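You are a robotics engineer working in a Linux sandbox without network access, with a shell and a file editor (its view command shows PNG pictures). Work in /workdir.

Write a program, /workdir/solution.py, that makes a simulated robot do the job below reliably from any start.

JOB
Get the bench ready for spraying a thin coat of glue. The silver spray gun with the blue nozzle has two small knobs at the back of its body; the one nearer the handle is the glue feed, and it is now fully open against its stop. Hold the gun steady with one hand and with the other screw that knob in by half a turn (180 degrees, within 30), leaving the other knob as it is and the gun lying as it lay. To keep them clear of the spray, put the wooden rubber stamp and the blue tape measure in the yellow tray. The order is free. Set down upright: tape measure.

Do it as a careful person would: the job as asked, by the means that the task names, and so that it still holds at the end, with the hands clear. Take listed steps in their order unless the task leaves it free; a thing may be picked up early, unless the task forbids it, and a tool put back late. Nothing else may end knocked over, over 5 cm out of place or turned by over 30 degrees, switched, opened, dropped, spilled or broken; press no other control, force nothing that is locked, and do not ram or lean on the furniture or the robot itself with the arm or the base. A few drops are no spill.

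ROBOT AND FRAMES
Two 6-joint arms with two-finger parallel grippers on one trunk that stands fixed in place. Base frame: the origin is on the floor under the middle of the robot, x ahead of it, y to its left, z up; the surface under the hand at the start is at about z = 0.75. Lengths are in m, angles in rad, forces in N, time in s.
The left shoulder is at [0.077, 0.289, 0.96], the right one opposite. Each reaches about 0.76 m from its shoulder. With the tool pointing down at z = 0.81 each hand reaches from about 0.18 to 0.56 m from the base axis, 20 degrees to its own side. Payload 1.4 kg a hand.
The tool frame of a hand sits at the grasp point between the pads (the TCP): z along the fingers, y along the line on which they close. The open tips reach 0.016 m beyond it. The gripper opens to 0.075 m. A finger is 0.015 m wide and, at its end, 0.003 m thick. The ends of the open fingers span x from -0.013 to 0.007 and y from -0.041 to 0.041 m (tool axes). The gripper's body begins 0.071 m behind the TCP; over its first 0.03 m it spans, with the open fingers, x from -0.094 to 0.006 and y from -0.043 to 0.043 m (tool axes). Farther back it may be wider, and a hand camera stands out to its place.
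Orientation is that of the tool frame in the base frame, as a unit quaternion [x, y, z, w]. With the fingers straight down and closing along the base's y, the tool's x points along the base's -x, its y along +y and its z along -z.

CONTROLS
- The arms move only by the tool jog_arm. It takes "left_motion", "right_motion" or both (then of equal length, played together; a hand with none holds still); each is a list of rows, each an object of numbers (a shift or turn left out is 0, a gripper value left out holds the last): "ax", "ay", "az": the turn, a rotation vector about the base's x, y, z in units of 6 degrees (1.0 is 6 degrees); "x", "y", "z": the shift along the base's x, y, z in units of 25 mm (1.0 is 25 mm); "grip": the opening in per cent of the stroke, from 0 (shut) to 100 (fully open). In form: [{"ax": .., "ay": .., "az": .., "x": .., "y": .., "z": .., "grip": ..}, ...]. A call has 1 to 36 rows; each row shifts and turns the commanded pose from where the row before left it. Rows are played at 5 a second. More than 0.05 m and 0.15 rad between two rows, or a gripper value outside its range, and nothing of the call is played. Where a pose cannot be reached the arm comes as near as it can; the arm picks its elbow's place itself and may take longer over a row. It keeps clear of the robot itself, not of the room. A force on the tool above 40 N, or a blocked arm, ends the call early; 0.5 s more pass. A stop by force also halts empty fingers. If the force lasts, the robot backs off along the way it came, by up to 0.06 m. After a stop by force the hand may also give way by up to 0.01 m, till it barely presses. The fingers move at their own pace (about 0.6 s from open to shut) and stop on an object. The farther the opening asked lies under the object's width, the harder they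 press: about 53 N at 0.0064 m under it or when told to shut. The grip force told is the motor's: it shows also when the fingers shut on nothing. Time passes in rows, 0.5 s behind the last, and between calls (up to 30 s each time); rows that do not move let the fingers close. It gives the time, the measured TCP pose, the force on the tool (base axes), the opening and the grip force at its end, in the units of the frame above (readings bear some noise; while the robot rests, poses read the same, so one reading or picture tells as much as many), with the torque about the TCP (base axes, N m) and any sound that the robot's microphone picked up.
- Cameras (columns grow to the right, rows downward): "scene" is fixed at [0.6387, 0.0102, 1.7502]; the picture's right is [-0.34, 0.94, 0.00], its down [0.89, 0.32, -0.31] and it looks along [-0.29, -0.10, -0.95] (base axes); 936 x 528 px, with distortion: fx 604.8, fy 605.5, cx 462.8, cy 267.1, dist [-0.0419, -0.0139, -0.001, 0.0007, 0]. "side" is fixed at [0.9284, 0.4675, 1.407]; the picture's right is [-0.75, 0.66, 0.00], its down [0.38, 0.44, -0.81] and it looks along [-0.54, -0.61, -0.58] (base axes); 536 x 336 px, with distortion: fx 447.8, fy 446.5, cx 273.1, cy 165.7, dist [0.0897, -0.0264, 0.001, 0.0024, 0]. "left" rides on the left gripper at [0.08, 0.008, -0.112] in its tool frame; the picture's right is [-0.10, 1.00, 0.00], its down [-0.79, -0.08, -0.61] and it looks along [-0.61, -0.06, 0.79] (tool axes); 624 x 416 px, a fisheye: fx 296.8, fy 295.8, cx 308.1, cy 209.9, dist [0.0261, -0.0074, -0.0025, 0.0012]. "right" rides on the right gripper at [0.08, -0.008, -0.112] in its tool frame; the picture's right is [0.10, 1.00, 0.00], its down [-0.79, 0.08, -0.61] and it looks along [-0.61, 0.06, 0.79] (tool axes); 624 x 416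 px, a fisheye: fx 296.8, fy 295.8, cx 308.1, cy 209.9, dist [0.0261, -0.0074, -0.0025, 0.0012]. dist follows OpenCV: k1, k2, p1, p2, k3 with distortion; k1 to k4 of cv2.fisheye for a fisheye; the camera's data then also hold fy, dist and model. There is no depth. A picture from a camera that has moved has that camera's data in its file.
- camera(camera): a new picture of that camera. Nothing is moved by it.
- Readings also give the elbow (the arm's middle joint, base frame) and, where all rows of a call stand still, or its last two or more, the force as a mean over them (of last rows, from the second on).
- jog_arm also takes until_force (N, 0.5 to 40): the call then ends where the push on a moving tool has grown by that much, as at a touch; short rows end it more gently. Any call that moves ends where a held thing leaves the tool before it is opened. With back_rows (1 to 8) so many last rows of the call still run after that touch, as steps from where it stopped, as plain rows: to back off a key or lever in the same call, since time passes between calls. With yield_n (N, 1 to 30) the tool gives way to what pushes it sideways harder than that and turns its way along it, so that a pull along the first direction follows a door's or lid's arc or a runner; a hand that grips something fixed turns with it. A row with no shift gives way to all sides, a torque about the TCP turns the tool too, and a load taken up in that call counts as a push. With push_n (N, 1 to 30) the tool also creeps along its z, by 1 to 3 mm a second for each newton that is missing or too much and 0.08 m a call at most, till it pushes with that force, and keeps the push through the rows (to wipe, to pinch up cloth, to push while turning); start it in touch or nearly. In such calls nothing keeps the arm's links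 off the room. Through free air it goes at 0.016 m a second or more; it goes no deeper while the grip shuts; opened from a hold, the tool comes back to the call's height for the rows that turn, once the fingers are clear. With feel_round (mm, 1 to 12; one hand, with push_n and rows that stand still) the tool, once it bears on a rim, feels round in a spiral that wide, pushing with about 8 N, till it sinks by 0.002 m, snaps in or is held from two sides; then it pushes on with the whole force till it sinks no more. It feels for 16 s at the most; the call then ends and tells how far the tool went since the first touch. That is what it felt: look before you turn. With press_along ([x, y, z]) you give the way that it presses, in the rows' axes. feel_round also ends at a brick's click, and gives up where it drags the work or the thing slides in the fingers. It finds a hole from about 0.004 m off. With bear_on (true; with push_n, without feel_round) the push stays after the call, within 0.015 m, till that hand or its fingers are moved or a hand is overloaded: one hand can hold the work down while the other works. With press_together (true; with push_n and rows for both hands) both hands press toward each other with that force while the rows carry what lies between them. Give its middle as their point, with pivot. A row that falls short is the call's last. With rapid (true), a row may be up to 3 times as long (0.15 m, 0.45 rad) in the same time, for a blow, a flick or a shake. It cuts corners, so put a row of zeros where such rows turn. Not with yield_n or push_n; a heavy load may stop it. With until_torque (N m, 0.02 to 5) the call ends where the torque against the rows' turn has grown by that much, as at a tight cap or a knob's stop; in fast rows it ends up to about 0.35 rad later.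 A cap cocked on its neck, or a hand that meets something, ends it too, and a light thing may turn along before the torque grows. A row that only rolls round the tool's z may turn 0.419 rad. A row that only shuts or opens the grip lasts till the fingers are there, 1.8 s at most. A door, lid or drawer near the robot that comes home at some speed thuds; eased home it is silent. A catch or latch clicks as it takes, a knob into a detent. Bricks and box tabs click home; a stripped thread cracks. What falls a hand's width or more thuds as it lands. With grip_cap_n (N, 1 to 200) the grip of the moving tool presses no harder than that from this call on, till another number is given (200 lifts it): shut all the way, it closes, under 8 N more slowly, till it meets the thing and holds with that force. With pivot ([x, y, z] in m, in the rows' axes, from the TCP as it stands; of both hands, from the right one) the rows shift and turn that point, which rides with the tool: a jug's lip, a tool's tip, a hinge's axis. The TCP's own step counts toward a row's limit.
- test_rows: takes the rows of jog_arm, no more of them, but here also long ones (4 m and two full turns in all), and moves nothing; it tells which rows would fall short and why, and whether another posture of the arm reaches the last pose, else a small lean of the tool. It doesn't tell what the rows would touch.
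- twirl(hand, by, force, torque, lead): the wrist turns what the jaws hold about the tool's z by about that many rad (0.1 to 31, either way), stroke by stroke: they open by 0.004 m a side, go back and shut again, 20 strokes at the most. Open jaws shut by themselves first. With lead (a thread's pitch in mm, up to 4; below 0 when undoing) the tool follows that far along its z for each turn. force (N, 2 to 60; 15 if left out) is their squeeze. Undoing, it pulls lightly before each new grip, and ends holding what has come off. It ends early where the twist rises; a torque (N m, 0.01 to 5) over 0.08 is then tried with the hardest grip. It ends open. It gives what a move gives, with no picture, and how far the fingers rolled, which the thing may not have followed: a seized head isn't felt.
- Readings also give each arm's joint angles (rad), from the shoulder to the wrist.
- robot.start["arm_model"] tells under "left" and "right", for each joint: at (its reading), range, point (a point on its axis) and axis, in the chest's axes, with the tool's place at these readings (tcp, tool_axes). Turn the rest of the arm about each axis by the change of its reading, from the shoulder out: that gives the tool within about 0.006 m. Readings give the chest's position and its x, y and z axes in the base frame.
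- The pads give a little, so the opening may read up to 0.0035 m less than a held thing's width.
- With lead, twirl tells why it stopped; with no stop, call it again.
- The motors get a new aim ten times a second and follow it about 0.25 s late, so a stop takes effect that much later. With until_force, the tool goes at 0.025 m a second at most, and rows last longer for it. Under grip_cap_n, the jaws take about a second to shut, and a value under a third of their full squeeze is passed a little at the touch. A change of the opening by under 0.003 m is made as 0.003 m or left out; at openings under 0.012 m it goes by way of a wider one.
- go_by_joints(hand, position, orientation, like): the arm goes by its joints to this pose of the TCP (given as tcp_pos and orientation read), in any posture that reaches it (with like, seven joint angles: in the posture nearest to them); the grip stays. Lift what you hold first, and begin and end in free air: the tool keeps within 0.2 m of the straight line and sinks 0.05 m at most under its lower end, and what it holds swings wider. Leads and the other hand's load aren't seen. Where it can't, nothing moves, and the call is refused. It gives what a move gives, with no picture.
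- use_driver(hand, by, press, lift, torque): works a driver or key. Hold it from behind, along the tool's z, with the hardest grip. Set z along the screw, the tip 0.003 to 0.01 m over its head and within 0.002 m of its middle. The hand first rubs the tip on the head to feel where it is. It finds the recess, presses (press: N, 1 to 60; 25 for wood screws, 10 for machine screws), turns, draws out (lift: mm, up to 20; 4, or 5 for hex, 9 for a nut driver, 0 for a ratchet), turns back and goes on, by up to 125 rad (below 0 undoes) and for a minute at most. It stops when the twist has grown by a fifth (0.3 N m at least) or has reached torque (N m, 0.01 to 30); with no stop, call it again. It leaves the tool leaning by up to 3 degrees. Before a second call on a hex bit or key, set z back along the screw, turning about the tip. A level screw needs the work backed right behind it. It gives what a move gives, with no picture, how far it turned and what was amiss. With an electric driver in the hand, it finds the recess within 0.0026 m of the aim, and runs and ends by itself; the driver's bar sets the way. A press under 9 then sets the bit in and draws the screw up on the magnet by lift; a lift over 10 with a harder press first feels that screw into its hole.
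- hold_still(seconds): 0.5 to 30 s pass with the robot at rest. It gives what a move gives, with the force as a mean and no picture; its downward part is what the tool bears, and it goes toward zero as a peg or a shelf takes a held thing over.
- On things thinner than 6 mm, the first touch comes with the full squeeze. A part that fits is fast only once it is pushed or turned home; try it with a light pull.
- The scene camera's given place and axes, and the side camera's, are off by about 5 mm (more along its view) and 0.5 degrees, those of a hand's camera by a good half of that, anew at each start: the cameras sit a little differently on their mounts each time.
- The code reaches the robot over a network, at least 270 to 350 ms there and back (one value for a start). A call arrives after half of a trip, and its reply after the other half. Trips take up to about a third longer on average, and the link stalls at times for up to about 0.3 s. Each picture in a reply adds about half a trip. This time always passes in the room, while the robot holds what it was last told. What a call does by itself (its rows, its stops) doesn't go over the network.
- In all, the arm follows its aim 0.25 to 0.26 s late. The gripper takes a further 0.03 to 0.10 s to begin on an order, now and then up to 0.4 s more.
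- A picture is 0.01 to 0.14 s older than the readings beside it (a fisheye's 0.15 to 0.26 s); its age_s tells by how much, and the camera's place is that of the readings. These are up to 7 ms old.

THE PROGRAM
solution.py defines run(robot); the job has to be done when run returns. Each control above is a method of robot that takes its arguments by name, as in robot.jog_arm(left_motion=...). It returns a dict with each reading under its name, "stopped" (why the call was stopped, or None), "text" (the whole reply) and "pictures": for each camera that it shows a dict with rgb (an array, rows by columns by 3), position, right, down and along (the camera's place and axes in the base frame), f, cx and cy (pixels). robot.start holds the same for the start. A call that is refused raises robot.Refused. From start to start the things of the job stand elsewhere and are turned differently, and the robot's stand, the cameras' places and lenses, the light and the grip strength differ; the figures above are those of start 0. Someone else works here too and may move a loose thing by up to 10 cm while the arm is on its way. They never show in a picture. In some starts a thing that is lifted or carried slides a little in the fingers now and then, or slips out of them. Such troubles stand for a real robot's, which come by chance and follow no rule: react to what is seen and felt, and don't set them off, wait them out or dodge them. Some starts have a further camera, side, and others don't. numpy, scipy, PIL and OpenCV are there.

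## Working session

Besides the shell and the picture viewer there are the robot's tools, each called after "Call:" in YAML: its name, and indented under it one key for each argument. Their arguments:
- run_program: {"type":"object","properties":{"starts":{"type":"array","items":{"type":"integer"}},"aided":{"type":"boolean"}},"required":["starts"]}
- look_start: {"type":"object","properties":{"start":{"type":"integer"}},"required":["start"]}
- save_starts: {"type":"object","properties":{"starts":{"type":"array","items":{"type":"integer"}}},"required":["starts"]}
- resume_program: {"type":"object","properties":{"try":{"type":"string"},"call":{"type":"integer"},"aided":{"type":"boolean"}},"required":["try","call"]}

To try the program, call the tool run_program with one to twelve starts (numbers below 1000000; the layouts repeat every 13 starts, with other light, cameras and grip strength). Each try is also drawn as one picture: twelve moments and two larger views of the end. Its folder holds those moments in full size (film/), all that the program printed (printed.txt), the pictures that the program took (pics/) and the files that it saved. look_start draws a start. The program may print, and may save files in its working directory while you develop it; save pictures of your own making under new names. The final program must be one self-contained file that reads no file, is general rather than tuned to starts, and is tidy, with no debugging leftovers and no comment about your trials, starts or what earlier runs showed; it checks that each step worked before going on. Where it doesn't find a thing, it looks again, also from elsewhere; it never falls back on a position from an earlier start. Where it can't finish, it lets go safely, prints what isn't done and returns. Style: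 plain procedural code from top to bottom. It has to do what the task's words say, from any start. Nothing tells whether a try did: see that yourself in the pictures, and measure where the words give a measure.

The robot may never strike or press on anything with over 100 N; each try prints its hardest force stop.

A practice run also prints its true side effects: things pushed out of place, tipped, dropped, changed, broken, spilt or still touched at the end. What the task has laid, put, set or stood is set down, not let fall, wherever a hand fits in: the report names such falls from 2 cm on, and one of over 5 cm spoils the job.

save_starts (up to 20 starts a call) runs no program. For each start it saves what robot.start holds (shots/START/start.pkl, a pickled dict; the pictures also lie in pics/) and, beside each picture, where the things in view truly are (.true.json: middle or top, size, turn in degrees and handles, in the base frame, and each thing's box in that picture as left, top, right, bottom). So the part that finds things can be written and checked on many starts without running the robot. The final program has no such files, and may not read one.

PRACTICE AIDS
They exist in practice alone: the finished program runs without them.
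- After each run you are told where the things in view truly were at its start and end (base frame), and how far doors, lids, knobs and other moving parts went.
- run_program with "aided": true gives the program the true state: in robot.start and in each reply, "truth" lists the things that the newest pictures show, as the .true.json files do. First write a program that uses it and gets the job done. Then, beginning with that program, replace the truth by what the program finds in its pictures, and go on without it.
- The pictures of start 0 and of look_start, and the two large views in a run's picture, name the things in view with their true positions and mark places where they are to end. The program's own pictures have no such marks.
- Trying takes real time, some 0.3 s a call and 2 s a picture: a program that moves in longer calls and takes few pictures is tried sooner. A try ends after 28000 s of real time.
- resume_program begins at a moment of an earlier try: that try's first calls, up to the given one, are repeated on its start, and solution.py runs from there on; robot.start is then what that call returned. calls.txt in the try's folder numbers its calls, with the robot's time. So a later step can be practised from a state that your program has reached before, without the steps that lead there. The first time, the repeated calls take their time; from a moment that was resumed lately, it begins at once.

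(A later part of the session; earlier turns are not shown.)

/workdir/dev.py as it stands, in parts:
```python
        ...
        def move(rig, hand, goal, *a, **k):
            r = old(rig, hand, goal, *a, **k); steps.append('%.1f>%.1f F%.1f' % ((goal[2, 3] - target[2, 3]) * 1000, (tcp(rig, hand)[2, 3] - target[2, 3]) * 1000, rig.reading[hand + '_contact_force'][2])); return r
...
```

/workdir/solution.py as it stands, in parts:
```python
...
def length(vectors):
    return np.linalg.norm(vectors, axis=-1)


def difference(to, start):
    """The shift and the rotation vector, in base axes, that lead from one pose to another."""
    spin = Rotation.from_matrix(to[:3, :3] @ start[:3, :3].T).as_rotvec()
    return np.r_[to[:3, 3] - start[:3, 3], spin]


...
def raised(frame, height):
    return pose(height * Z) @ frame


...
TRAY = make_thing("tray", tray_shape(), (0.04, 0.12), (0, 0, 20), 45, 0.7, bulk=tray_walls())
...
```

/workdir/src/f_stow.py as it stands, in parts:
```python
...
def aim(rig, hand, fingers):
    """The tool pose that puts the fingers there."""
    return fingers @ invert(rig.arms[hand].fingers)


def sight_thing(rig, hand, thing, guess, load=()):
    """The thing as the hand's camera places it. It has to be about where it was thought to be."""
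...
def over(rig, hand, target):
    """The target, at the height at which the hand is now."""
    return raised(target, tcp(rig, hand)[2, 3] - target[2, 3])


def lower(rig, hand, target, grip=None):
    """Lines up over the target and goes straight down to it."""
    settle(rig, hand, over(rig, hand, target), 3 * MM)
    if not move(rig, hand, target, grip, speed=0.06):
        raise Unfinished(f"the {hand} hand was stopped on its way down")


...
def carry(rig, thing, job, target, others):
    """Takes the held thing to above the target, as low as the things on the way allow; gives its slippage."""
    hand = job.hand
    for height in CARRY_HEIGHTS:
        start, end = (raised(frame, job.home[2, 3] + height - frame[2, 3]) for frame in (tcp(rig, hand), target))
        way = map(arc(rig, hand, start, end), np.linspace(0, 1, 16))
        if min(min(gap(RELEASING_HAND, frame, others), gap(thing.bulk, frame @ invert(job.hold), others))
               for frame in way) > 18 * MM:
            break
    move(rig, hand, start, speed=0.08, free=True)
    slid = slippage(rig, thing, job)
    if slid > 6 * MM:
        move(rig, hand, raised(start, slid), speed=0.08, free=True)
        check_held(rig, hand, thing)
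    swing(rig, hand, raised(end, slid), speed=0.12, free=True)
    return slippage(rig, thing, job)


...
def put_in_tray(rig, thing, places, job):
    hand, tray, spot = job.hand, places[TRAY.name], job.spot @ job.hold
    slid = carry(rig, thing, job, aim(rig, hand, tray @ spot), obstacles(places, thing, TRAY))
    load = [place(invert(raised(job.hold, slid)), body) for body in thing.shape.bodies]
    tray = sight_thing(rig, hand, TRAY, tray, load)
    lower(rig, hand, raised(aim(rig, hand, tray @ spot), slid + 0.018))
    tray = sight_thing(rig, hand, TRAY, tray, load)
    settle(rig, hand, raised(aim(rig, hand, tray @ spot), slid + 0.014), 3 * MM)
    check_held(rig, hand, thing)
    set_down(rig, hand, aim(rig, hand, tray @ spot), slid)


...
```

```bash
cd /workdir; sed -i 's/               for frame in way) > 18 \* MM:/               for frame in way) > 45 * MM:/' src/f_stow.py; grep -n "45 \* MM" src/f_stow.py; cat src/a_geom.py src/b_shapes.py
```

```text
175:               for frame in way) > 45 * MM:
from collections import defaultdict
from itertools import product
from types import SimpleNamespace

import cv2
import numpy as np
from scipy.ndimage import binary_fill_holes
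from scipy.spatial import ConvexHull
from scipy.spatial.transform import Rotation

MM = 0.001
BENCH = 0.75
HANDS = ("left", "right")
X, Y, Z = np.eye(3)


class Unfinished(Exception):
    """A step that cannot be carried through."""


# ---------------------------------------------------------------------- poses
# A pose is a 4 x 4 matrix.

def turn(axis, degrees):
    return cv2.Rodrigues(np.radians(degrees) * np.asarray(axis, float))[0]


def pose(position=(0, 0, 0), rotation=np.eye(3)):
    result = np.eye(4)
    result[:3, :3], result[:3, 3] = rotation, position
    return result


def invert(frame):
    return np.linalg.inv(frame)


def place(frame, points):
    return np.asarray(points) @ frame[:3, :3].T + frame[:3, 3]


def length(vectors):
    return np.linalg.norm(vectors, axis=-1)


def difference(to, start):
    """The shift and the rotation vector, in base axes, that lead from one pose to another."""
    spin = Rotation.from_matrix(to[:3, :3] @ start[:3, :3].T).as_rotvec()
    return np.r_[to[:3, 3] - start[:3, 3], spin]


def advance(start, step):
    return pose(start[:3, 3] + step[:3], Rotation.from_rotvec(step[3:]).as_matrix() @ start[:3, :3])


def between(start, end, share):
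    return advance(start, share * difference(end, start))


def raised(frame, height):
    return pose(height * Z) @ frame


def spun(frame, degrees):
    return frame @ pose(rotation=turn(Z, degrees))


def heading(frame):
    return np.degrees(np.arctan2(frame[1, 0], frame[0, 0]))


def wrapped(degrees):
    return (degrees + 180) % 360 - 180


def standing(xy, yaw, z=BENCH):
    return pose([xy[0], xy[1], z], turn(Z, yaw))


def tool(position, yaw=0, pitch=0, roll=0):
    """Fingers down, then pitched ahead, rolled to the right and headed along yaw."""
    return pose(position, turn(Z, yaw) @ turn(X, roll) @ turn(Y, 180 - pitch))


# ---------------------------------------------------------------------- pictures

def camera_pose(cam):
    axes = np.stack([cam["right"], cam["down"], cam["along"]], 1)
    return pose(cam["position"], Rotation.from_matrix(axes).as_matrix())


def project(cam, points):
    offset = np.asarray(points) - cam["position"]
    x, y, z = offset @ cam["right"], offset @ cam["down"], offset @ cam["along"]
    k = cam["dist"]
    if cam["model"] == "fisheye":
        r = np.hypot(x, y) + 1e-12
        angle = np.arctan2(r, z)
        scale = angle * np.polyval([k[3], k[2], k[1], k[0], 1], angle ** 2) / r
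        u, v = x * scale, y * scale
    else:
        x, y = np.clip(x / z, -1.3, 1.3), np.clip(y / z, -1.3, 1.3)
        r2 = x * x + y * y
        scale = np.polyval([k[4], k[1], k[0], 1], r2)
        u = x * scale + 2 * k[2] * x * y + k[3] * (r2 + 2 * x * x)
        v = y * scale + 2 * k[3] * x * y + k[2] * (r2 + 2 * y * y)
    return np.stack([cam["f"] * u + cam["cx"], cam["fy"] * v + cam["cy"]], -1)


def sample(image, pixels):
    pixels = pixels.astype(np.float32)
    return cv2.remap(image, pixels[..., 0], pixels[..., 1], cv2.INTER_LINEAR, borderMode=cv2.BORDER_REPLICATE)


def in_view(cam, pixels, margin=3):
    rows, columns = cam["rgb"].shape[:2]
    u, v = pixels[..., 0], pixels[..., 1]
    inside = (u > margin) & (u < columns - 1 - margin) & (v > margin) & (v < rows - 1 - margin)
    if cam["model"] == "fisheye":
        inside &= np.hypot(u - cam["cx"], v - cam["cy"]) < 0.47 * columns
    return inside


def levels(cam, blur=0.7):
    return np.log(cv2.GaussianBlur(cam["rgb"].astype(np.float32), (0, 0), blur) + 8)


# A shade is a grey picture in which one thing stands out against the bench.

def bluish(cam):
    return levels(cam) @ np.float32([-1, 0, 1])


def yellow(cam):
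    return levels(cam) @ np.float32([0, 0.5, -0.5])


def wooden(cam):
    return (levels(cam, 1.1) @ np.float32([[3.6, -3.2, -0.4], [5.6, -6.6, 1.0]]).T).min(-1)


def inky(cam):
    return levels(cam) @ np.float32([-0.9, 0, 0.5])


def dark(cam):
    return -np.exp(levels(cam)).max(-1) / 250


def shaded(cam, shade):
    if shade not in cam:
        cam[shade] = shade(cam)
    return cam[shade]


# ---------------------------------------------------------------------- shapes
# Measures are in mm. A shape has marks (edges and convex parts whose outlines show
# against the bench in one shade of the picture) and solids (what can hide a mark).

def flat(corners, z):
    return np.array([(x, y, z) for x, y in corners]) * MM


def prism(corners, low, high):
    return np.vstack([flat(corners, low), flat(corners, high)])


def rod(start, end, radius, end_radius=None):
    start, end = np.array(start, float), np.array(end, float)
    axis = (end - start) / length(end - start)
    u = np.cross(axis, Z if abs(axis[2]) < 0.9 else X)
    u /= length(u)
    angles = np.linspace(0, 2 * np.pi, 20, endpoint=False)[:, None]
    ring = np.cos(angles) * u + np.sin(angles) * np.cross(axis, u)
    return np.vstack([start + radius * ring, end + (end_radius or radius) * ring]) * MM


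def ball(centre, radius):
    rings = np.linspace(-1.4, 1.4, 11)
    return np.vstack([rod(centre + radius * np.sin(a) * Z, centre + radius * np.sin(b) * Z,
                          radius * np.cos(a), radius * np.cos(b)) for a, b in zip(rings[:-1], rings[1:])])


def rounded(long, wide, radius):
    """The corners of a rectangle with rounded corners."""
    angles = np.radians(np.arange(4)[:, None] * 90 + [1, 30, 60, 89]).ravel()
    ways = np.c_[np.cos(angles), np.sin(angles)]
    return np.sign(ways) * [long / 2 - radius, wide / 2 - radius] + radius * ways


def faces(points, grow=0.0):
    planes = np.unique(ConvexHull(points).equations.round(6), axis=0)
    return planes - [0, 0, 0, grow]


def edge(points):
    """A line that runs clockwise round what stands out."""
    return SimpleNamespace(points=points, convex=False)


def part(points, sign=1):
    """A convex part that lies above (1) or below (-1) its surroundings in shade."""
    return SimpleNamespace(points=points, convex=True, sign=sign)


def make_shape(shade, marks, solids=(), step=2.5):
    return SimpleNamespace(shade=shade, marks=marks, bodies=solids, solids=[faces(s) for s in solids],
                           step=step * MM, plain=False)


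def plain_shape(shade, bodies, step=2.5, masks=()):
    """A thing of one shade, of which only the silhouette counts, except where it runs through a mask."""
    return SimpleNamespace(shade=shade, marks=[part(b) for b in bodies], bodies=bodies,
                           solids=[faces(b, -0.3 * MM) for b in (*bodies, *masks)], step=step * MM, plain=True)


# A finger: place along the tool's z, thickness there, and x of its far edge.
FINGER = [(16, 2.2, -5.9), (12, 3.2, -9.7), (6, 4.2, -15.2), (0, 5.3, -20.0), (-8, 6.6, -24.9),
          (-16, 8.8, -29.8), (-24, 12.3, -34.7), (-34, 16.5, -41.8), (-45, 21.1, -49.6)]
FINGER_NEAR, FINGER_GAP = 6.5, 0.6


def finger_shape(width):
    half, marks = width / MM / 2, []
    for side in (-1, 1):
        outer = [(FINGER_NEAR, side * (half + thick), z) for z, thick, _ in FINGER[::-1]]
        inner = [(x, side * (half + FINGER_GAP), z) for z, _, x in [(16, 0, FINGER_NEAR)] + FINGER]
        marks.append(edge(np.array(outer + inner)[::-side] * MM))
    return make_shape(dark, marks, step=1.5)


def gripper_solids(frame, width):
    """Both fingers and the gripper's body, a little enlarged."""
    half = width / MM / 2
    corners = [(7, 16, 3), (-6, 16, 3), (7, 0, 6), (-21, 0, 6), (7, -60, 27), (-70, -60, 27)]
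    solids = [np.array([(x, side * (half + out * thick), z) for x, z, thick in corners for out in (0, 1)]) * MM
              for side in (-1, 1)]
    solids.append(prism([(10, -45), (10, 45), (-94, 45), (-94, -45)], -100, -60))
    return [faces(place(frame, solid), 2 * MM) for solid in solids]


def gun_shapes():
    """The gun on its side (x along the glue knob's axis, y to the hook, z up), as seen from above and from the hook."""
    body = [(9, -13.4), (9, 30.9), (46.2, 30.9), (67.1, 18.9), (91, 12), (91, -13.4)]
    back = [(10.9, -14.1), (12, -41.9), (-4.4, -80.4), (-16.9, -132)]
    front = [(42.7, -14.8), (36.8, -41.9), (25.1, -80.4), (15.6, -128.5)]
    nozzle = rod((124.8, 0, 0), (135.8, 0, 0), 19)
    knobs = [rod((-20.2, -0.3, 0), (-13.3, -0.2, 0), 9.6), rod((-11.2, 20.5, 0), (-4, 20.1, 0), 9.8)]
    fittings = [part(rod((33.3, 46.9, 0.3), (57.7, 47.7, 0.2), 3)),
                part(rod((-3.4, -141.9, 0), (-4, -148.6, 0), 7.2), -1),
                part(rod((110, -27.2, -0.8), (110.4, -39, -0.6), 8.9), -1)]
    solids = [prism(body[:4] + [(67.1, -13.4)], -7.8, 7.8), prism(body[3:] + [(67.1, -13.4)], -7.8, 7.8),
              rod((91, 0, 0), (124.8, 0, 0), 12, 14.5), nozzle, *knobs]
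    solids += [prism([back[i], back[i + 1], front[i + 1], front[i]], -8.1, 8.1) for i in range(3)]
    above = [edge(flat([(64, -13.4)] + body[:4], 7.8)), edge(flat(front + back[::-1], 8.1)), part(nozzle)]
    aslant = [edge(flat([(9.2, 26), (10.2, 30.9), (46.2, 31)], 7.8)),
              edge(flat([(-15.5, -126), (-3.4, -80.7), (12.2, -42.3), (10.8, -14.1)], 7.4)),
              edge(flat([(41.2, -19.5), (35.6, -41.6), (25, -80.3), (22.6, -91.4)], 9.3)),
              part(rod((124.8, 0.2, -0.3), (134.2, -2.4, -1.5), 19.6)), *map(part, knobs)]
    return [make_shape(bluish, marks + fittings, solids) for marks in (above, aslant)]


def stamp_shape():
    block, neck = prism(rounded(62, 28.6, 2), 5, 18), rod((0, 0, 18), (0, 0, 36), 7)
    handle = np.vstack([ball(62.5 * Z, 16), rod((0, 0, 35), (0, 0, 36), 7)])
    label = prism(rounded(54, 32, 1), 0, 9)
    return plain_shape(wooden, [block, neck, handle], masks=[label])


def tape_shape(rotation=np.eye(3)):
    """The tape measure upright, or turned on to another face."""
    side = np.vstack([rounded(70, 64, 32), rounded(70, 7, 3) - [0, 28.5]])
    case = np.vstack([prism(side + [0, 32], -14, 14), prism(0.94 * side + [0, 32], -16, 16)])[:, [0, 2, 1]]
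    bodies = [(body - 32 * MM * Z) @ rotation.T for body in (case, rod((0, -19.5, 32), (0, 19.5, 32), 26))]
    return plain_shape(inky, [body - np.vstack(bodies)[:, 2].min() * Z for body in bodies])


def tray_shape():
    return plain_shape(yellow, [np.vstack([flat(rounded(194, 134, 14), 1), flat(rounded(200, 140, 14), 40)])], 5)


# ---------------------------------------------------------------------- keeping clear
# A bulk is a set of boxes, each given by its low and its high corner. An obstacle is a bulk and its pose.

BEAM = prism([(-90, -445), (-90, 445), (175, 445), (175, -445)], 775, 832)  # the part of the stand that bears the arms


def make_bulk(boxes):
    grids = [np.meshgrid(*(np.linspace(a, b, int((b - a) / 0.014) + 2) for a, b in zip(*box))) for box in boxes]
    return SimpleNamespace(boxes=np.array(boxes), points=np.vstack([np.stack(g, -1).reshape(-1, 3) for g in grids]))


def hand_bulk(width):
    """The hand with the fingers this wide open, and the room between them."""
    half = width / MM / 2
    boxes = [((-94, -half - 24, -100), (8, half + 24, -55)), ((8, -22, -130), (96, 22, -97)),
             ((-90, -45, -230), (56, 45, -130))]
    for far, thick, low, high in [(-20, 5, 0, 16), (-35, 12, -24, 0), (-55, 23, -55, -24)]:
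        boxes.append(((far, -half - thick, low), (7, half + thick, high)))
    return make_bulk(np.array(boxes) * MM)


def tray_walls():
    corners = [(-98, -68), (98, -68), (98, 68), (-98, 68)]
    walls = [prism([corners[i - 1], corners[i]], 0, 40) for i in range(4)]
    return make_bulk([(wall.min(0) - 1.5 * MM, wall.max(0) + 1.5 * MM) for wall in walls])


def solids_of(obstacles, grow):
    return [faces(place(where, list(product(*box.T))), grow) for bulk, where in obstacles for box in bulk.boxes]


def gap(bulk, frame, obstacles):
    """The least distance from the bulk in this pose to any of the obstacles."""
    least = 1.0
    for other, where in obstacles:
        points = place(invert(where) @ frame, bulk.points)[:, None]
        beyond = np.maximum(other.boxes[:, 0] - points, points - other.boxes[:, 1])
        least = min(least, length(np.maximum(beyond, 0)).min())
    return least
```

```bash
cd /workdir; cat src/f_turn.py src/g_knob.py
```

```text
# ---------------------------------------------------------------------- standing the tape measure up again
# A toppled tape measure is taken with the hand leaning one way and set down with the hand leaning the other,
# which turns it on to its next face: from its side on to an end, and from an end on to its base.

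TIP_CONTACT = np.array([-2, 0, 7]) * MM
LIES = (TAPE, ON_END, ON_TOP, ON_SIDE)
LEANS = (44, -38)
BENCH_SPOTS = [standing((x, y), yaw) for x, y, yaw
               in product((0.35, 0.4, 0.45), np.linspace(-0.2, 0.16, 7), range(0, 360, 30))]


def viewpoints(rig, places, frame, sides, stand):
    """Hands and their poses for a look at the tape measure; first those from which it is least hidden."""
    walls = solids_of(obstacles(places, TAPE, GUN), 8 * MM)
    options = []
    for hand, side, askew, pitch in product(HANDS, sides, (0, -25, 25), (0, 20)):
        target = spun(frame, side + askew) @ pose(rotation=turn(Y, -pitch)) @ stand
        eye = (raised(target, HOVER) @ invert(rig.arms[hand].mount))[:3, 3]
        covered = hidden(eye, place(frame, TAPE.bulk.points), walls).mean()
        cost = effort(rig, hand, target, []) + abs(askew) / 6 + pitch / 2 + 100 * covered
        options.append((cost, hand, raised(target, HOVER)))
    return [(hand, target) for cost, hand, target in sorted(options, key=lambda option: option[0]) if cost < np.inf]


def view_lie(rig, places, frame, sides, stand, lies, yaws=None):
    """Which of the lies the tape measure has, and its heading, from the first viewpoint that shows it clearly."""
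    for hand, target in viewpoints(rig, places, frame, sides, stand)[:4]:
        swing(rig, hand, target, free=True)
        cam = look(rig, hand)
        blockers = gripper_solids(fingers_pose(rig, hand, cam), opening(rig, hand)) + [faces(BEAM)]
        park(rig, hand)
        tray = sight(cam, TRAY, places[TRAY.name], blockers)
        blockers += [] if tray is None else solids_of([(TRAY.bulk, tray)], MM)
        fits = [(fit, lie) for lie in lies for fit in search(cam, lie, around(frame, 0.06), blockers, 2, yaws)]
        fit, lie = max(fits, key=lambda pair: pair[0].score, default=(None, None))
        if fit is not None and fit.score > 0.65:
            return lie, heading(fit.frame)
    rig.missed[TAPE.name].append(frame[:2, 3])
    raise Unfinished(f"no camera shows clearly how the {TAPE.name} lies")


def inspect(rig, places):
    """How the tape measure lies, and where. From above it shows whether it stands; from the side, on which face."""
    xy = places[TAPE.name][:2, 3]
    lie, yaw = view_lie(rig, places, level(places[TAPE.name]), (0, 180), tool([0, 0, 0.04], pitch=6), LIES)
    if lie is not ON_SIDE:
        stand = tool([-0.06, 0, 0.03], pitch=24)
        lie, yaw = view_lie(rig, places, standing(xy, yaw), (-90, 90), stand, LIES[:3], (yaw, yaw + 180))
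    return lie, standing(xy, yaw)


def turning_grasps(lie):
    """Leaning grasps, each with the pose that the thing has on a spot when the hand leans the other way."""
    for tilt in lie.tilts:
        for yaw, pitch in zip((0, 180) if tilt > 0 else (180, 0), LEANS):
            yield tool(lie.hold, yaw, pitch) @ pose(-TIP_CONTACT), pose(36 * MM * Z, turn(Y, tilt)) @ pose(-lie.hold)


def plan_turn(rig, lie, places):
    """Chooses how to turn the thing. Where the hand has no room to lean, it is first moved to where it has."""
    frame, others = places[lie.name], obstacles(places, lie)
    turning = list(turning_grasps(lie))
    reachable = [] if in_tray(frame, places[TRAY.name]) else turning
    shifting = [(tool(share * lie.hold, yaw, pitch) @ pose(-TIP_CONTACT), np.eye(4))
                for share, yaw, pitch in product((1, 1.8), (0, 180), (0, 20))]
    rooms = np.array([squeeze(gap(lie.bulk, spot, others), 0.05) + 20 * length(difference(spot, frame)[:2])
                      for spot in BENCH_SPOTS])
    onward = [60 + min(effort(rig, hand, spot @ turning[0][0], others) for hand in HANDS) for spot in BENCH_SPOTS]
    least, best = 200, None
    for (grasps, costs), hand in product([(reachable, rooms), (shifting, rooms + onward)], HANDS):
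        for grasp, after in grasps:
            pick = effort(rig, hand, frame @ grasp, others)
            for i in costs.argsort():
                if pick + costs[i] >= least:
                    break
                spot = BENCH_SPOTS[i] @ after
                cost = pick + costs[i] + effort(rig, hand, spot @ grasp, others)
                if cost < least:
                    least, best = cost, SimpleNamespace(hand=hand, grasp=grasp, hold=grasp, spot=spot, to_tray=False)
    if best is None:
        raise Unfinished(f"neither hand can take the toppled {lie.name}")
    return best


def stand_up(rig):
    """Sees how the tape measure lies after a mishap, and turns it until it is upright. Tells whether it is."""
    for _ in range(8):
        places = survey(rig, THINGS + LIES[1:])
        if TAPE.name not in places or TRAY.name not in places:
            break
        try:
            lie, places[TAPE.name] = inspect(rig, places)
            if lie is TAPE:
                return True
            fetch(rig, lie, places, plan_turn(rig, lie, places))
        except Unfinished as trouble:
            print(f"Looking again: {trouble}.")
    return False


# ---------------------------------------------------------------------- the glue knob
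# The knob lies too near the bench to be taken end on. The left hand holds the gun by its hook and
# tips its back a few millimetres off the bench. The right hand takes the knob from above with the
# corners of its fingertips, behind the other knob, and rolls about the knob's axis in short strokes.
# Grasps are poses in the gun's frame.

HALF_TURN = 180
FIRST_ROLL, SWING = -8, 36
KNOB_WIDTH = (14 * MM, 19 * MM)
KNOB_OPENING = 30 * MM
HOOK_WIDTH = (4 * MM, 11 * MM)
HOOK_OPENING = 20 * MM
TIP_CORNER = np.array([-5.9, 0, 16]) * MM


def knob_grasp(roll, back=0, up=0):
    corner = np.array([-17 - back, 0, -3 + up]) * MM
    return pose(rotation=turn(X, roll)) @ tool(corner, pitch=27) @ pose(-TIP_CORNER)


def hook_grasp(back=0):
    return tool(np.array([45, 47, 1]) * MM, pitch=12, roll=-50) @ pose(np.array([3, 0, -10.5 - back]) * MM)


def tipped(gun, degrees=11.5):
    """The gun turned about the line on which its nozzle and its handle rest."""
    rest = pose(np.array([130, 0, -19]) * MM)
    return gun @ rest @ pose(rotation=turn((X + Y) / np.sqrt(2), degrees)) @ invert(rest)


def roll_of(fingers):
    return np.degrees(np.arctan2(fingers[2, 1], fingers[1, 1]))


def miss(fingers, grasp):
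    """How far the fingertips are off a grasp, in mm: along the gun, across the jaws and upward."""
    return (place(fingers, TIP_CORNER) - place(grasp, TIP_CORNER)) @ turn(X, roll_of(grasp)) / MM


def fit_gun(cam, shape, guess, blockers, afar):
    """The best fit close to the guess. The search is widened from afar, or where that fit is poor."""
    image = shaded(cam, shape.shade)
    fits = [refine(cam, shape, start, [5 * MM] * 3 + [0.015] * 3, blockers, prior=guess)
            for start in [guess] + match(cam, image, shape, [guess], 24, 2, blockers, level=False)]
    best = max(fits, key=lambda fit: fit.support)
    if afar or best.support < 0.42:
        fits = [refine(cam, shape, start, [12 * MM] * 3 + [0.06] * 3, blockers)
                for start in match(cam, image, shape, variants(cam, guess), 70, 2, blockers, level=False)[:6]]
        best = max([best] + [fit for fit in fits if fit.support > best.support + 0.03], key=lambda fit: fit.support)
    return best


def sight_gun(rig, hand, gun, afar=False):
    """The gun as this hand's camera places it, and the pose of the fingers on the gun."""
    shape, least = (GUN_FROM_HOOK, 0.48) if hand == "left" else (GUN_FROM_ABOVE, 0.38)
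    for _ in range(2):
        cam = look(rig, hand)
        fingers = fingers_pose(rig, hand, cam)
        blockers = gripper_solids(fingers, opening(rig, hand))
        if hand == "right":
            blockers += gripper_solids(gun @ hook_grasp(), opening(rig, "left"))
        found = fit_gun(cam, shape, gun, blockers, afar)
        if found.support > least:
            return found.frame, invert(found.frame) @ fingers
        afar = True
    raise Unfinished(f"the {hand} hand's camera has lost the gun")


def on_gun(rig, hand, gun, grasp):
    return aim(rig, hand, gun @ grasp)


def steer(rig, hand, gun, grasp, tolerance, grip=None, speed=0.06, tries=4):
    """Brings the fingers to a pose on the gun by sight; gives the gun and whether they got there."""
    move(rig, hand, on_gun(rig, hand, gun, grasp), grip, speed)
    for attempt in range(tries):
        if attempt:
            settle(rig, hand, on_gun(rig, hand, gun, grasp), min(tolerance) * MM / 2, tries=2)
        gun, fingers = sight_gun(rig, hand, gun)
        if np.all(abs(miss(fingers, grasp)) < tolerance):
            return gun, True
    return gun, False


def hold_gun(rig, gun):
    """Pinches the gun's hook with the left hand; gives the gun as that hand sees it."""
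    swing(rig, "left", raised(on_gun(rig, "left", gun, hook_grasp(60)), 0.09), free=True)
    gun, _ = sight_gun(rig, "left", gun, afar=True)
    move(rig, "left", on_gun(rig, "left", gun, hook_grasp(60)), free=True)
    gun, _ = sight_gun(rig, "left", gun, afar=True)
    gun, _ = steer(rig, "left", gun, hook_grasp(30), (5, 5, 5), grip=HOOK_OPENING)
    for _ in range(4):
        gun, _ = steer(rig, "left", gun, hook_grasp(13), (3, 2.5, 3))
        gun, there = steer(rig, "left", gun, hook_grasp(), (4.5, 3, 2), speed=0.03, tries=3)
        if there and HOOK_WIDTH[0] < set_grip(rig, "left", 0, 35) < HOOK_WIDTH[1]:
            return gun
        set_grip(rig, "left", HOOK_OPENING)
    raise Unfinished("the gun's hook could not be gripped")


def stroke(rig, gun, bend, degrees):
    """One grip and turn of the knob. Gives the gun and the angle by which the knob has turned.

    bend is how far the arm's readings stray from the truth over a full swing.
    """
    gun, _ = steer(rig, "right", gun, knob_grasp(FIRST_ROLL, 9), (3, 4, 4))
    gun, there = steer(rig, "right", gun, knob_grasp(FIRST_ROLL), (1.8, 2.5, 3), speed=0.02)
    turned = 0.0
    if there and KNOB_WIDTH[0] < set_grip(rig, "right", 0, 20) < KNOB_WIDTH[1]:
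        before = invert(gun) @ tcp(rig, "right") @ rig.arms["right"].fingers
        end = advance(gun, bend * degrees / SWING)
        follow(rig, "right", lambda share: on_gun(
            rig, "right", between(gun, end, share), pose(rotation=turn(X, share * degrees)) @ before), 12)
        turned = roll_of(invert(end) @ tcp(rig, "right")) - roll_of(before)
        if opening(rig, "right") < KNOB_WIDTH[0]:
            turned /= 2
    set_grip(rig, "right", KNOB_OPENING)
    move(rig, "right", on_gun(rig, "right", advance(gun, bend * turned / SWING), knob_grasp(FIRST_ROLL + turned, 12)),
         speed=0.03)
    move(rig, "right", on_gun(rig, "right", gun, knob_grasp(FIRST_ROLL, 12)))
    set_grip(rig, "right", OPEN)
    return gun, turned


def turn_knob(rig, gun):
    for up in (110, 50):
        swing(rig, "right", on_gun(rig, "right", gun, knob_grasp(0, 25, up)), free=True)
        gun, _ = sight_gun(rig, "right", gun, afar=True)
    ahead, _ = steer(rig, "right", gun, knob_grasp(FIRST_ROLL + SWING, 12, 16), (5, 5, 4))
    gun, _ = steer(rig, "right", ahead, knob_grasp(FIRST_ROLL, 12, 16), (5, 5, 4))
    bend = difference(ahead, gun)
    for _ in range(8):
        left = HALF_TURN - rig.turned
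        if left < 7:
            return
        if not HOOK_WIDTH[0] < opening(rig, "left") < HOOK_WIDTH[1]:
            raise Unfinished("the gun has slipped from the left hand")
        gun, turned = stroke(rig, gun, bend, min(SWING, left))
        rig.turned += turned
    raise Unfinished("the knob could not be turned all the way")


def back_off(rig, hand, *shifts):
    for shift in shifts:
        move(rig, hand, pose(shift) @ tcp(rig, hand), speed=0.06)
    park(rig, hand)


def work_knob(rig, gun):
    """One go at the knob. However it ends, the gun is laid back and both hands are taken away."""
    try:
        seen = hold_gun(rig, gun)
        lying = tcp(rig, "left")
        try:
            lifted = tipped(seen) @ invert(seen) @ lying
            move(rig, "left", lifted, speed=0.02)
            settle(rig, "left", lifted, 1.5 * MM)
            turn_knob(rig, tipped(gun))
        finally:
            if tcp(rig, "right")[2, 3] < BENCH + 0.15:
                set_grip(rig, "right", max(KNOB_OPENING, opening(rig, "right")))
                back_off(rig, "right", -0.012 * gun[:3, 0] + 0.01 * Z, 0.11 * Z)
            park(rig, "right")
            move(rig, "left", lying, speed=0.02)
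            settle(rig, "left", lying, 1.5 * MM)
    finally:
        set_grip(rig, "left", max(HOOK_OPENING, opening(rig, "left")))
        back_off(rig, "left", -0.04 * tcp(rig, "left")[:3, 2], 0.11 * Z)


def feed_is_set(rig):
    return abs(rig.turned - HALF_TURN) < 15


def set_glue_feed(rig, places):
    """Gives where the things are once the knob is turned, or after five goes at it."""
    for _ in range(5):
        if feed_is_set(rig):
            break
        try:
            if GUN.name in places:
                work_knob(rig, places[GUN.name])
        except Unfinished as trouble:
            print(f"Looking again: {trouble}.")
        places = survey(rig)
    return places
```

```bash
cd /workdir; for s in 449 451; do echo == $s; grep "^Look\|^LIE\|^TURN\|^PLAN\|^SURVEY\|STALE\|LOST\|pic.*tray\|steps\|left the tool" runs/029_start$s/out.txt | cut -c1-200; done
```

```text
== 449
SURVEY t8 pics 3 {'spray': '541 -95 21', 'tray': '316 -47 35', 'tape ': '472 140 49', 'stamp': '310 -223 56'}
STALE tape measure [-24.3 -63.5   0.0]
PLAN t8 tape measure left lean 12 spot [-40.0   0.0] -90
  pic 8 tray sup 0.83 sh 0.83 off [ -9.7  -6.7   6.2] [ -1.0   0.9  -3.2] z 6
  pic 9 tray sup 0.69 sh 0.75 off [  1.5   0.2  -0.0] [  0.2  -0.2  -0.3] z 6
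  steps ['18.9 F-1.9', '2.3>10.1 F0.9', '10.1>10.5 F-1.7']
SURVEY t62 pics 11 {'spray': '541 -95 21', 'tray': '316 -48 35', 'tape ': '284 -73 124', 'stamp': '311 -223 55'}
STALE stamp [ 41.9  90.4   0.0]
PLAN t62 stamp left lean 36 spot [ 40.0   0.0] 30
Looking again: the left hand's camera does not see the stamp where it was.
SURVEY t84 pics 14 {'spray': '541 -95 21', 'tray': '316 -48 35', 'tape ': '284 -73 124', 'stamp': '311 -223 54'}
STALE tray [ 60.6   5.7   0.0]
PLAN t84 stamp right lean 0 spot [-20.0   0.0] 45
  pic 19 tray sup 0.65 sh 0.53 off [-41.9  24.2   8.1] [  1.1   0.9  -1.7] z 8
  pic 20 tray sup 0.94 sh 0.54 off [-34.0 -19.3  -3.5] [  2.6  -2.3  -2.4] z 5
  steps ['14.9 F-0.6', '-0.3>5.1 F2.2', '5.1>5.5 F-0.8']
SURVEY t136 pics 22 {'spray': '541 -95 21', 'tray': '316 -48 35', 'tape ': '259 -89 122', 'stamp': '295 -52 77'}
STALE gun [ 23.9 -37.7   0.0]
SURVEY t353 pics 44 {'spray': '541 -97 22', 'tray': '316 -48 35', 'tape ': '260 -89 120', 'stamp': '296 -52 79'}
== 451
SURVEY t8 pics 3 {'spray': '541 -99 21', 'tray': '326 5 8', 'tape ': '461 207 67', 'stamp': '378 -133 156'}
STALE tape measure [-91.9  16.2   0.0]
PLAN t8 tape measure left lean 0 spot [ 40.0   0.0] -90
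Looking again: the left hand's camera does not see the tape measure where it was.
SURVEY t30 pics 6 {'spray': '541 -99 21', 'tray': '326 5 8', 'tape ': '461 207 68', 'stamp': '379 -133 162'}
  pic 6 tray LOST 0.00
  pic 7 tray sup 0.75 sh 0.60 off [ -2.1  -9.4   2.4] [ -1.7   0.5  -1.7] z 2
LIE tape measure t60
SURVEY t60 pics 9 {'spray': '541 -98 21', 'tray': '326 5 8', 'tape ': '461 207 68', 'stamp': '379 -134 158'}
STALE tray [ 22.3  96.6   0.0]
PLAN t60 tape measure left lean 0 spot [ 40.0   0.0] 0
  pic 14 tray sup 0.66 sh 0.40 off [-27.3 -71.7   0.8] [ -0.6  -0.6  -0.1] z 1
  pic 15 tray sup 0.66 sh 0.40 off [-27.2 -71.9   0.7] [ -0.7  -0.7  -0.0] z 1
  steps ['21.1 F-3.1', '8.0>9.4 F-0.6', '1.0>9.2 F0.3', '9.2>9.9 F-2.0']
Looking again: the left hand's camera does not see the tray where it was.
SURVEY t124 pics 19 {'spray': '540 -98 19', 'tray': '327 5 8', 'tape ': '459 209 67', 'stamp': '381 -134 143'}
  pic 19 tray LOST 0.00
  pic 20 tray sup 0.74 sh 0.62 off [ -4.4  -6.7   4.1] [ -0.7   0.1  -1.3] z 4
LIE tape measure t156
SURVEY t156 pics 22 {'spray': '541 -99 21', 'tray': '326 5 8', 'tape ': '459 209 67', 'stamp': '381 -135 154'}
PLAN t156 tape measure left lean 0 spot [ 40.0   0.0] -90
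  pic 27 tray sup 0.95 sh 0.79 off [ -2.5  -7.8  -0.1] [ -1.9   3.7  -0.9] z -0
  pic 28 tray sup 0.97 sh 0.83 off [  0.8   1.0   4.3] [  0.2  -4.0   0.7] z 4
  steps ['46.8 F-2.1', '31.0>34.6 F-1.5', '34.6>34.9 F-1.3']
SURVEY t219 pics 30 {'spray': '541 -99 21', 'tray': '326 5 8', 'tape ': '363 18 99', 'stamp': '379 -134 156'}
STALE stamp [-19.6  85.8   0.0]
Looking again: neither hand can take the stamp to the tray.
SURVEY t219 pics 31 {'spray': '541 -99 21', 'tray': '327 5 8', 'tape ': '363 18 98', 'stamp': '379 -134 162'}
PLAN t219 stamp right lean 0 spot [-40.0   0.0] 135
  pic 36 tray sup 0.98 sh 0.69 off [  0.2 -13.7  -2.5] [  1.2   0.2   1.1] z -3
  pic 37 tray sup 0.74 sh 0.69 off [  2.9   2.4   2.5] [  0.0   1.4   0.5] z -0
  steps ['13.4 F-1.0', '-2.0>-1.2 F-0.5', '-9.0>-1.6 F1.8', '-1.6>-1.4 F0.4']
SURVEY t280 pics 39 {'spray': '541 -99 21', 'tray': '326 5 8', 'tape ': '363 18 99', 'stamp': '284 1 143'}
STALE gun [-65.9 -51.5   0.0]
Looking again: the right hand's camera has lost the gun.
SURVEY t375 pics 49 {'spray': '540 -101 21', 'tray': '326 5 8', 'tape ': '363 18 99', 'stamp': '284 0 142'}
SURVEY t599 pics 69 {'spray': '542 -102 21', 'tray': '326 5 8', 'tape ': '363 18 98', 'stamp': '284 0 143'}
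```

```bash
cd /workdir; python3 - <<'E'
p='src/f_stow.py'; s=open(p).read()
old='''    tray = sight_thing(rig, hand, TRAY, tray, load)
    lower(rig, hand, raised(aim(rig, hand, tray @ spot), slid + 0.018))
'''
new='''    for _ in range(3):
        guess, tray = tray, sight_thing(rig, hand, TRAY, tray, load)
        if length(difference(tray, guess)[:2]) < 0.02:
            break
        move(rig, hand, over(rig, hand, aim(rig, hand, tray @ spot)), speed=0.06)
    lower(rig, hand, raised(aim(rig, hand, tray @ spot), slid + 0.018))
'''
assert old in s; open(p,'w').write(s.replace(old,new))
E
cat src/[a-z]_*.py dev.py > solution.py; python3 -c "import ast;ast.parse(open('solution.py').read())"
```

```text
(no output)
```

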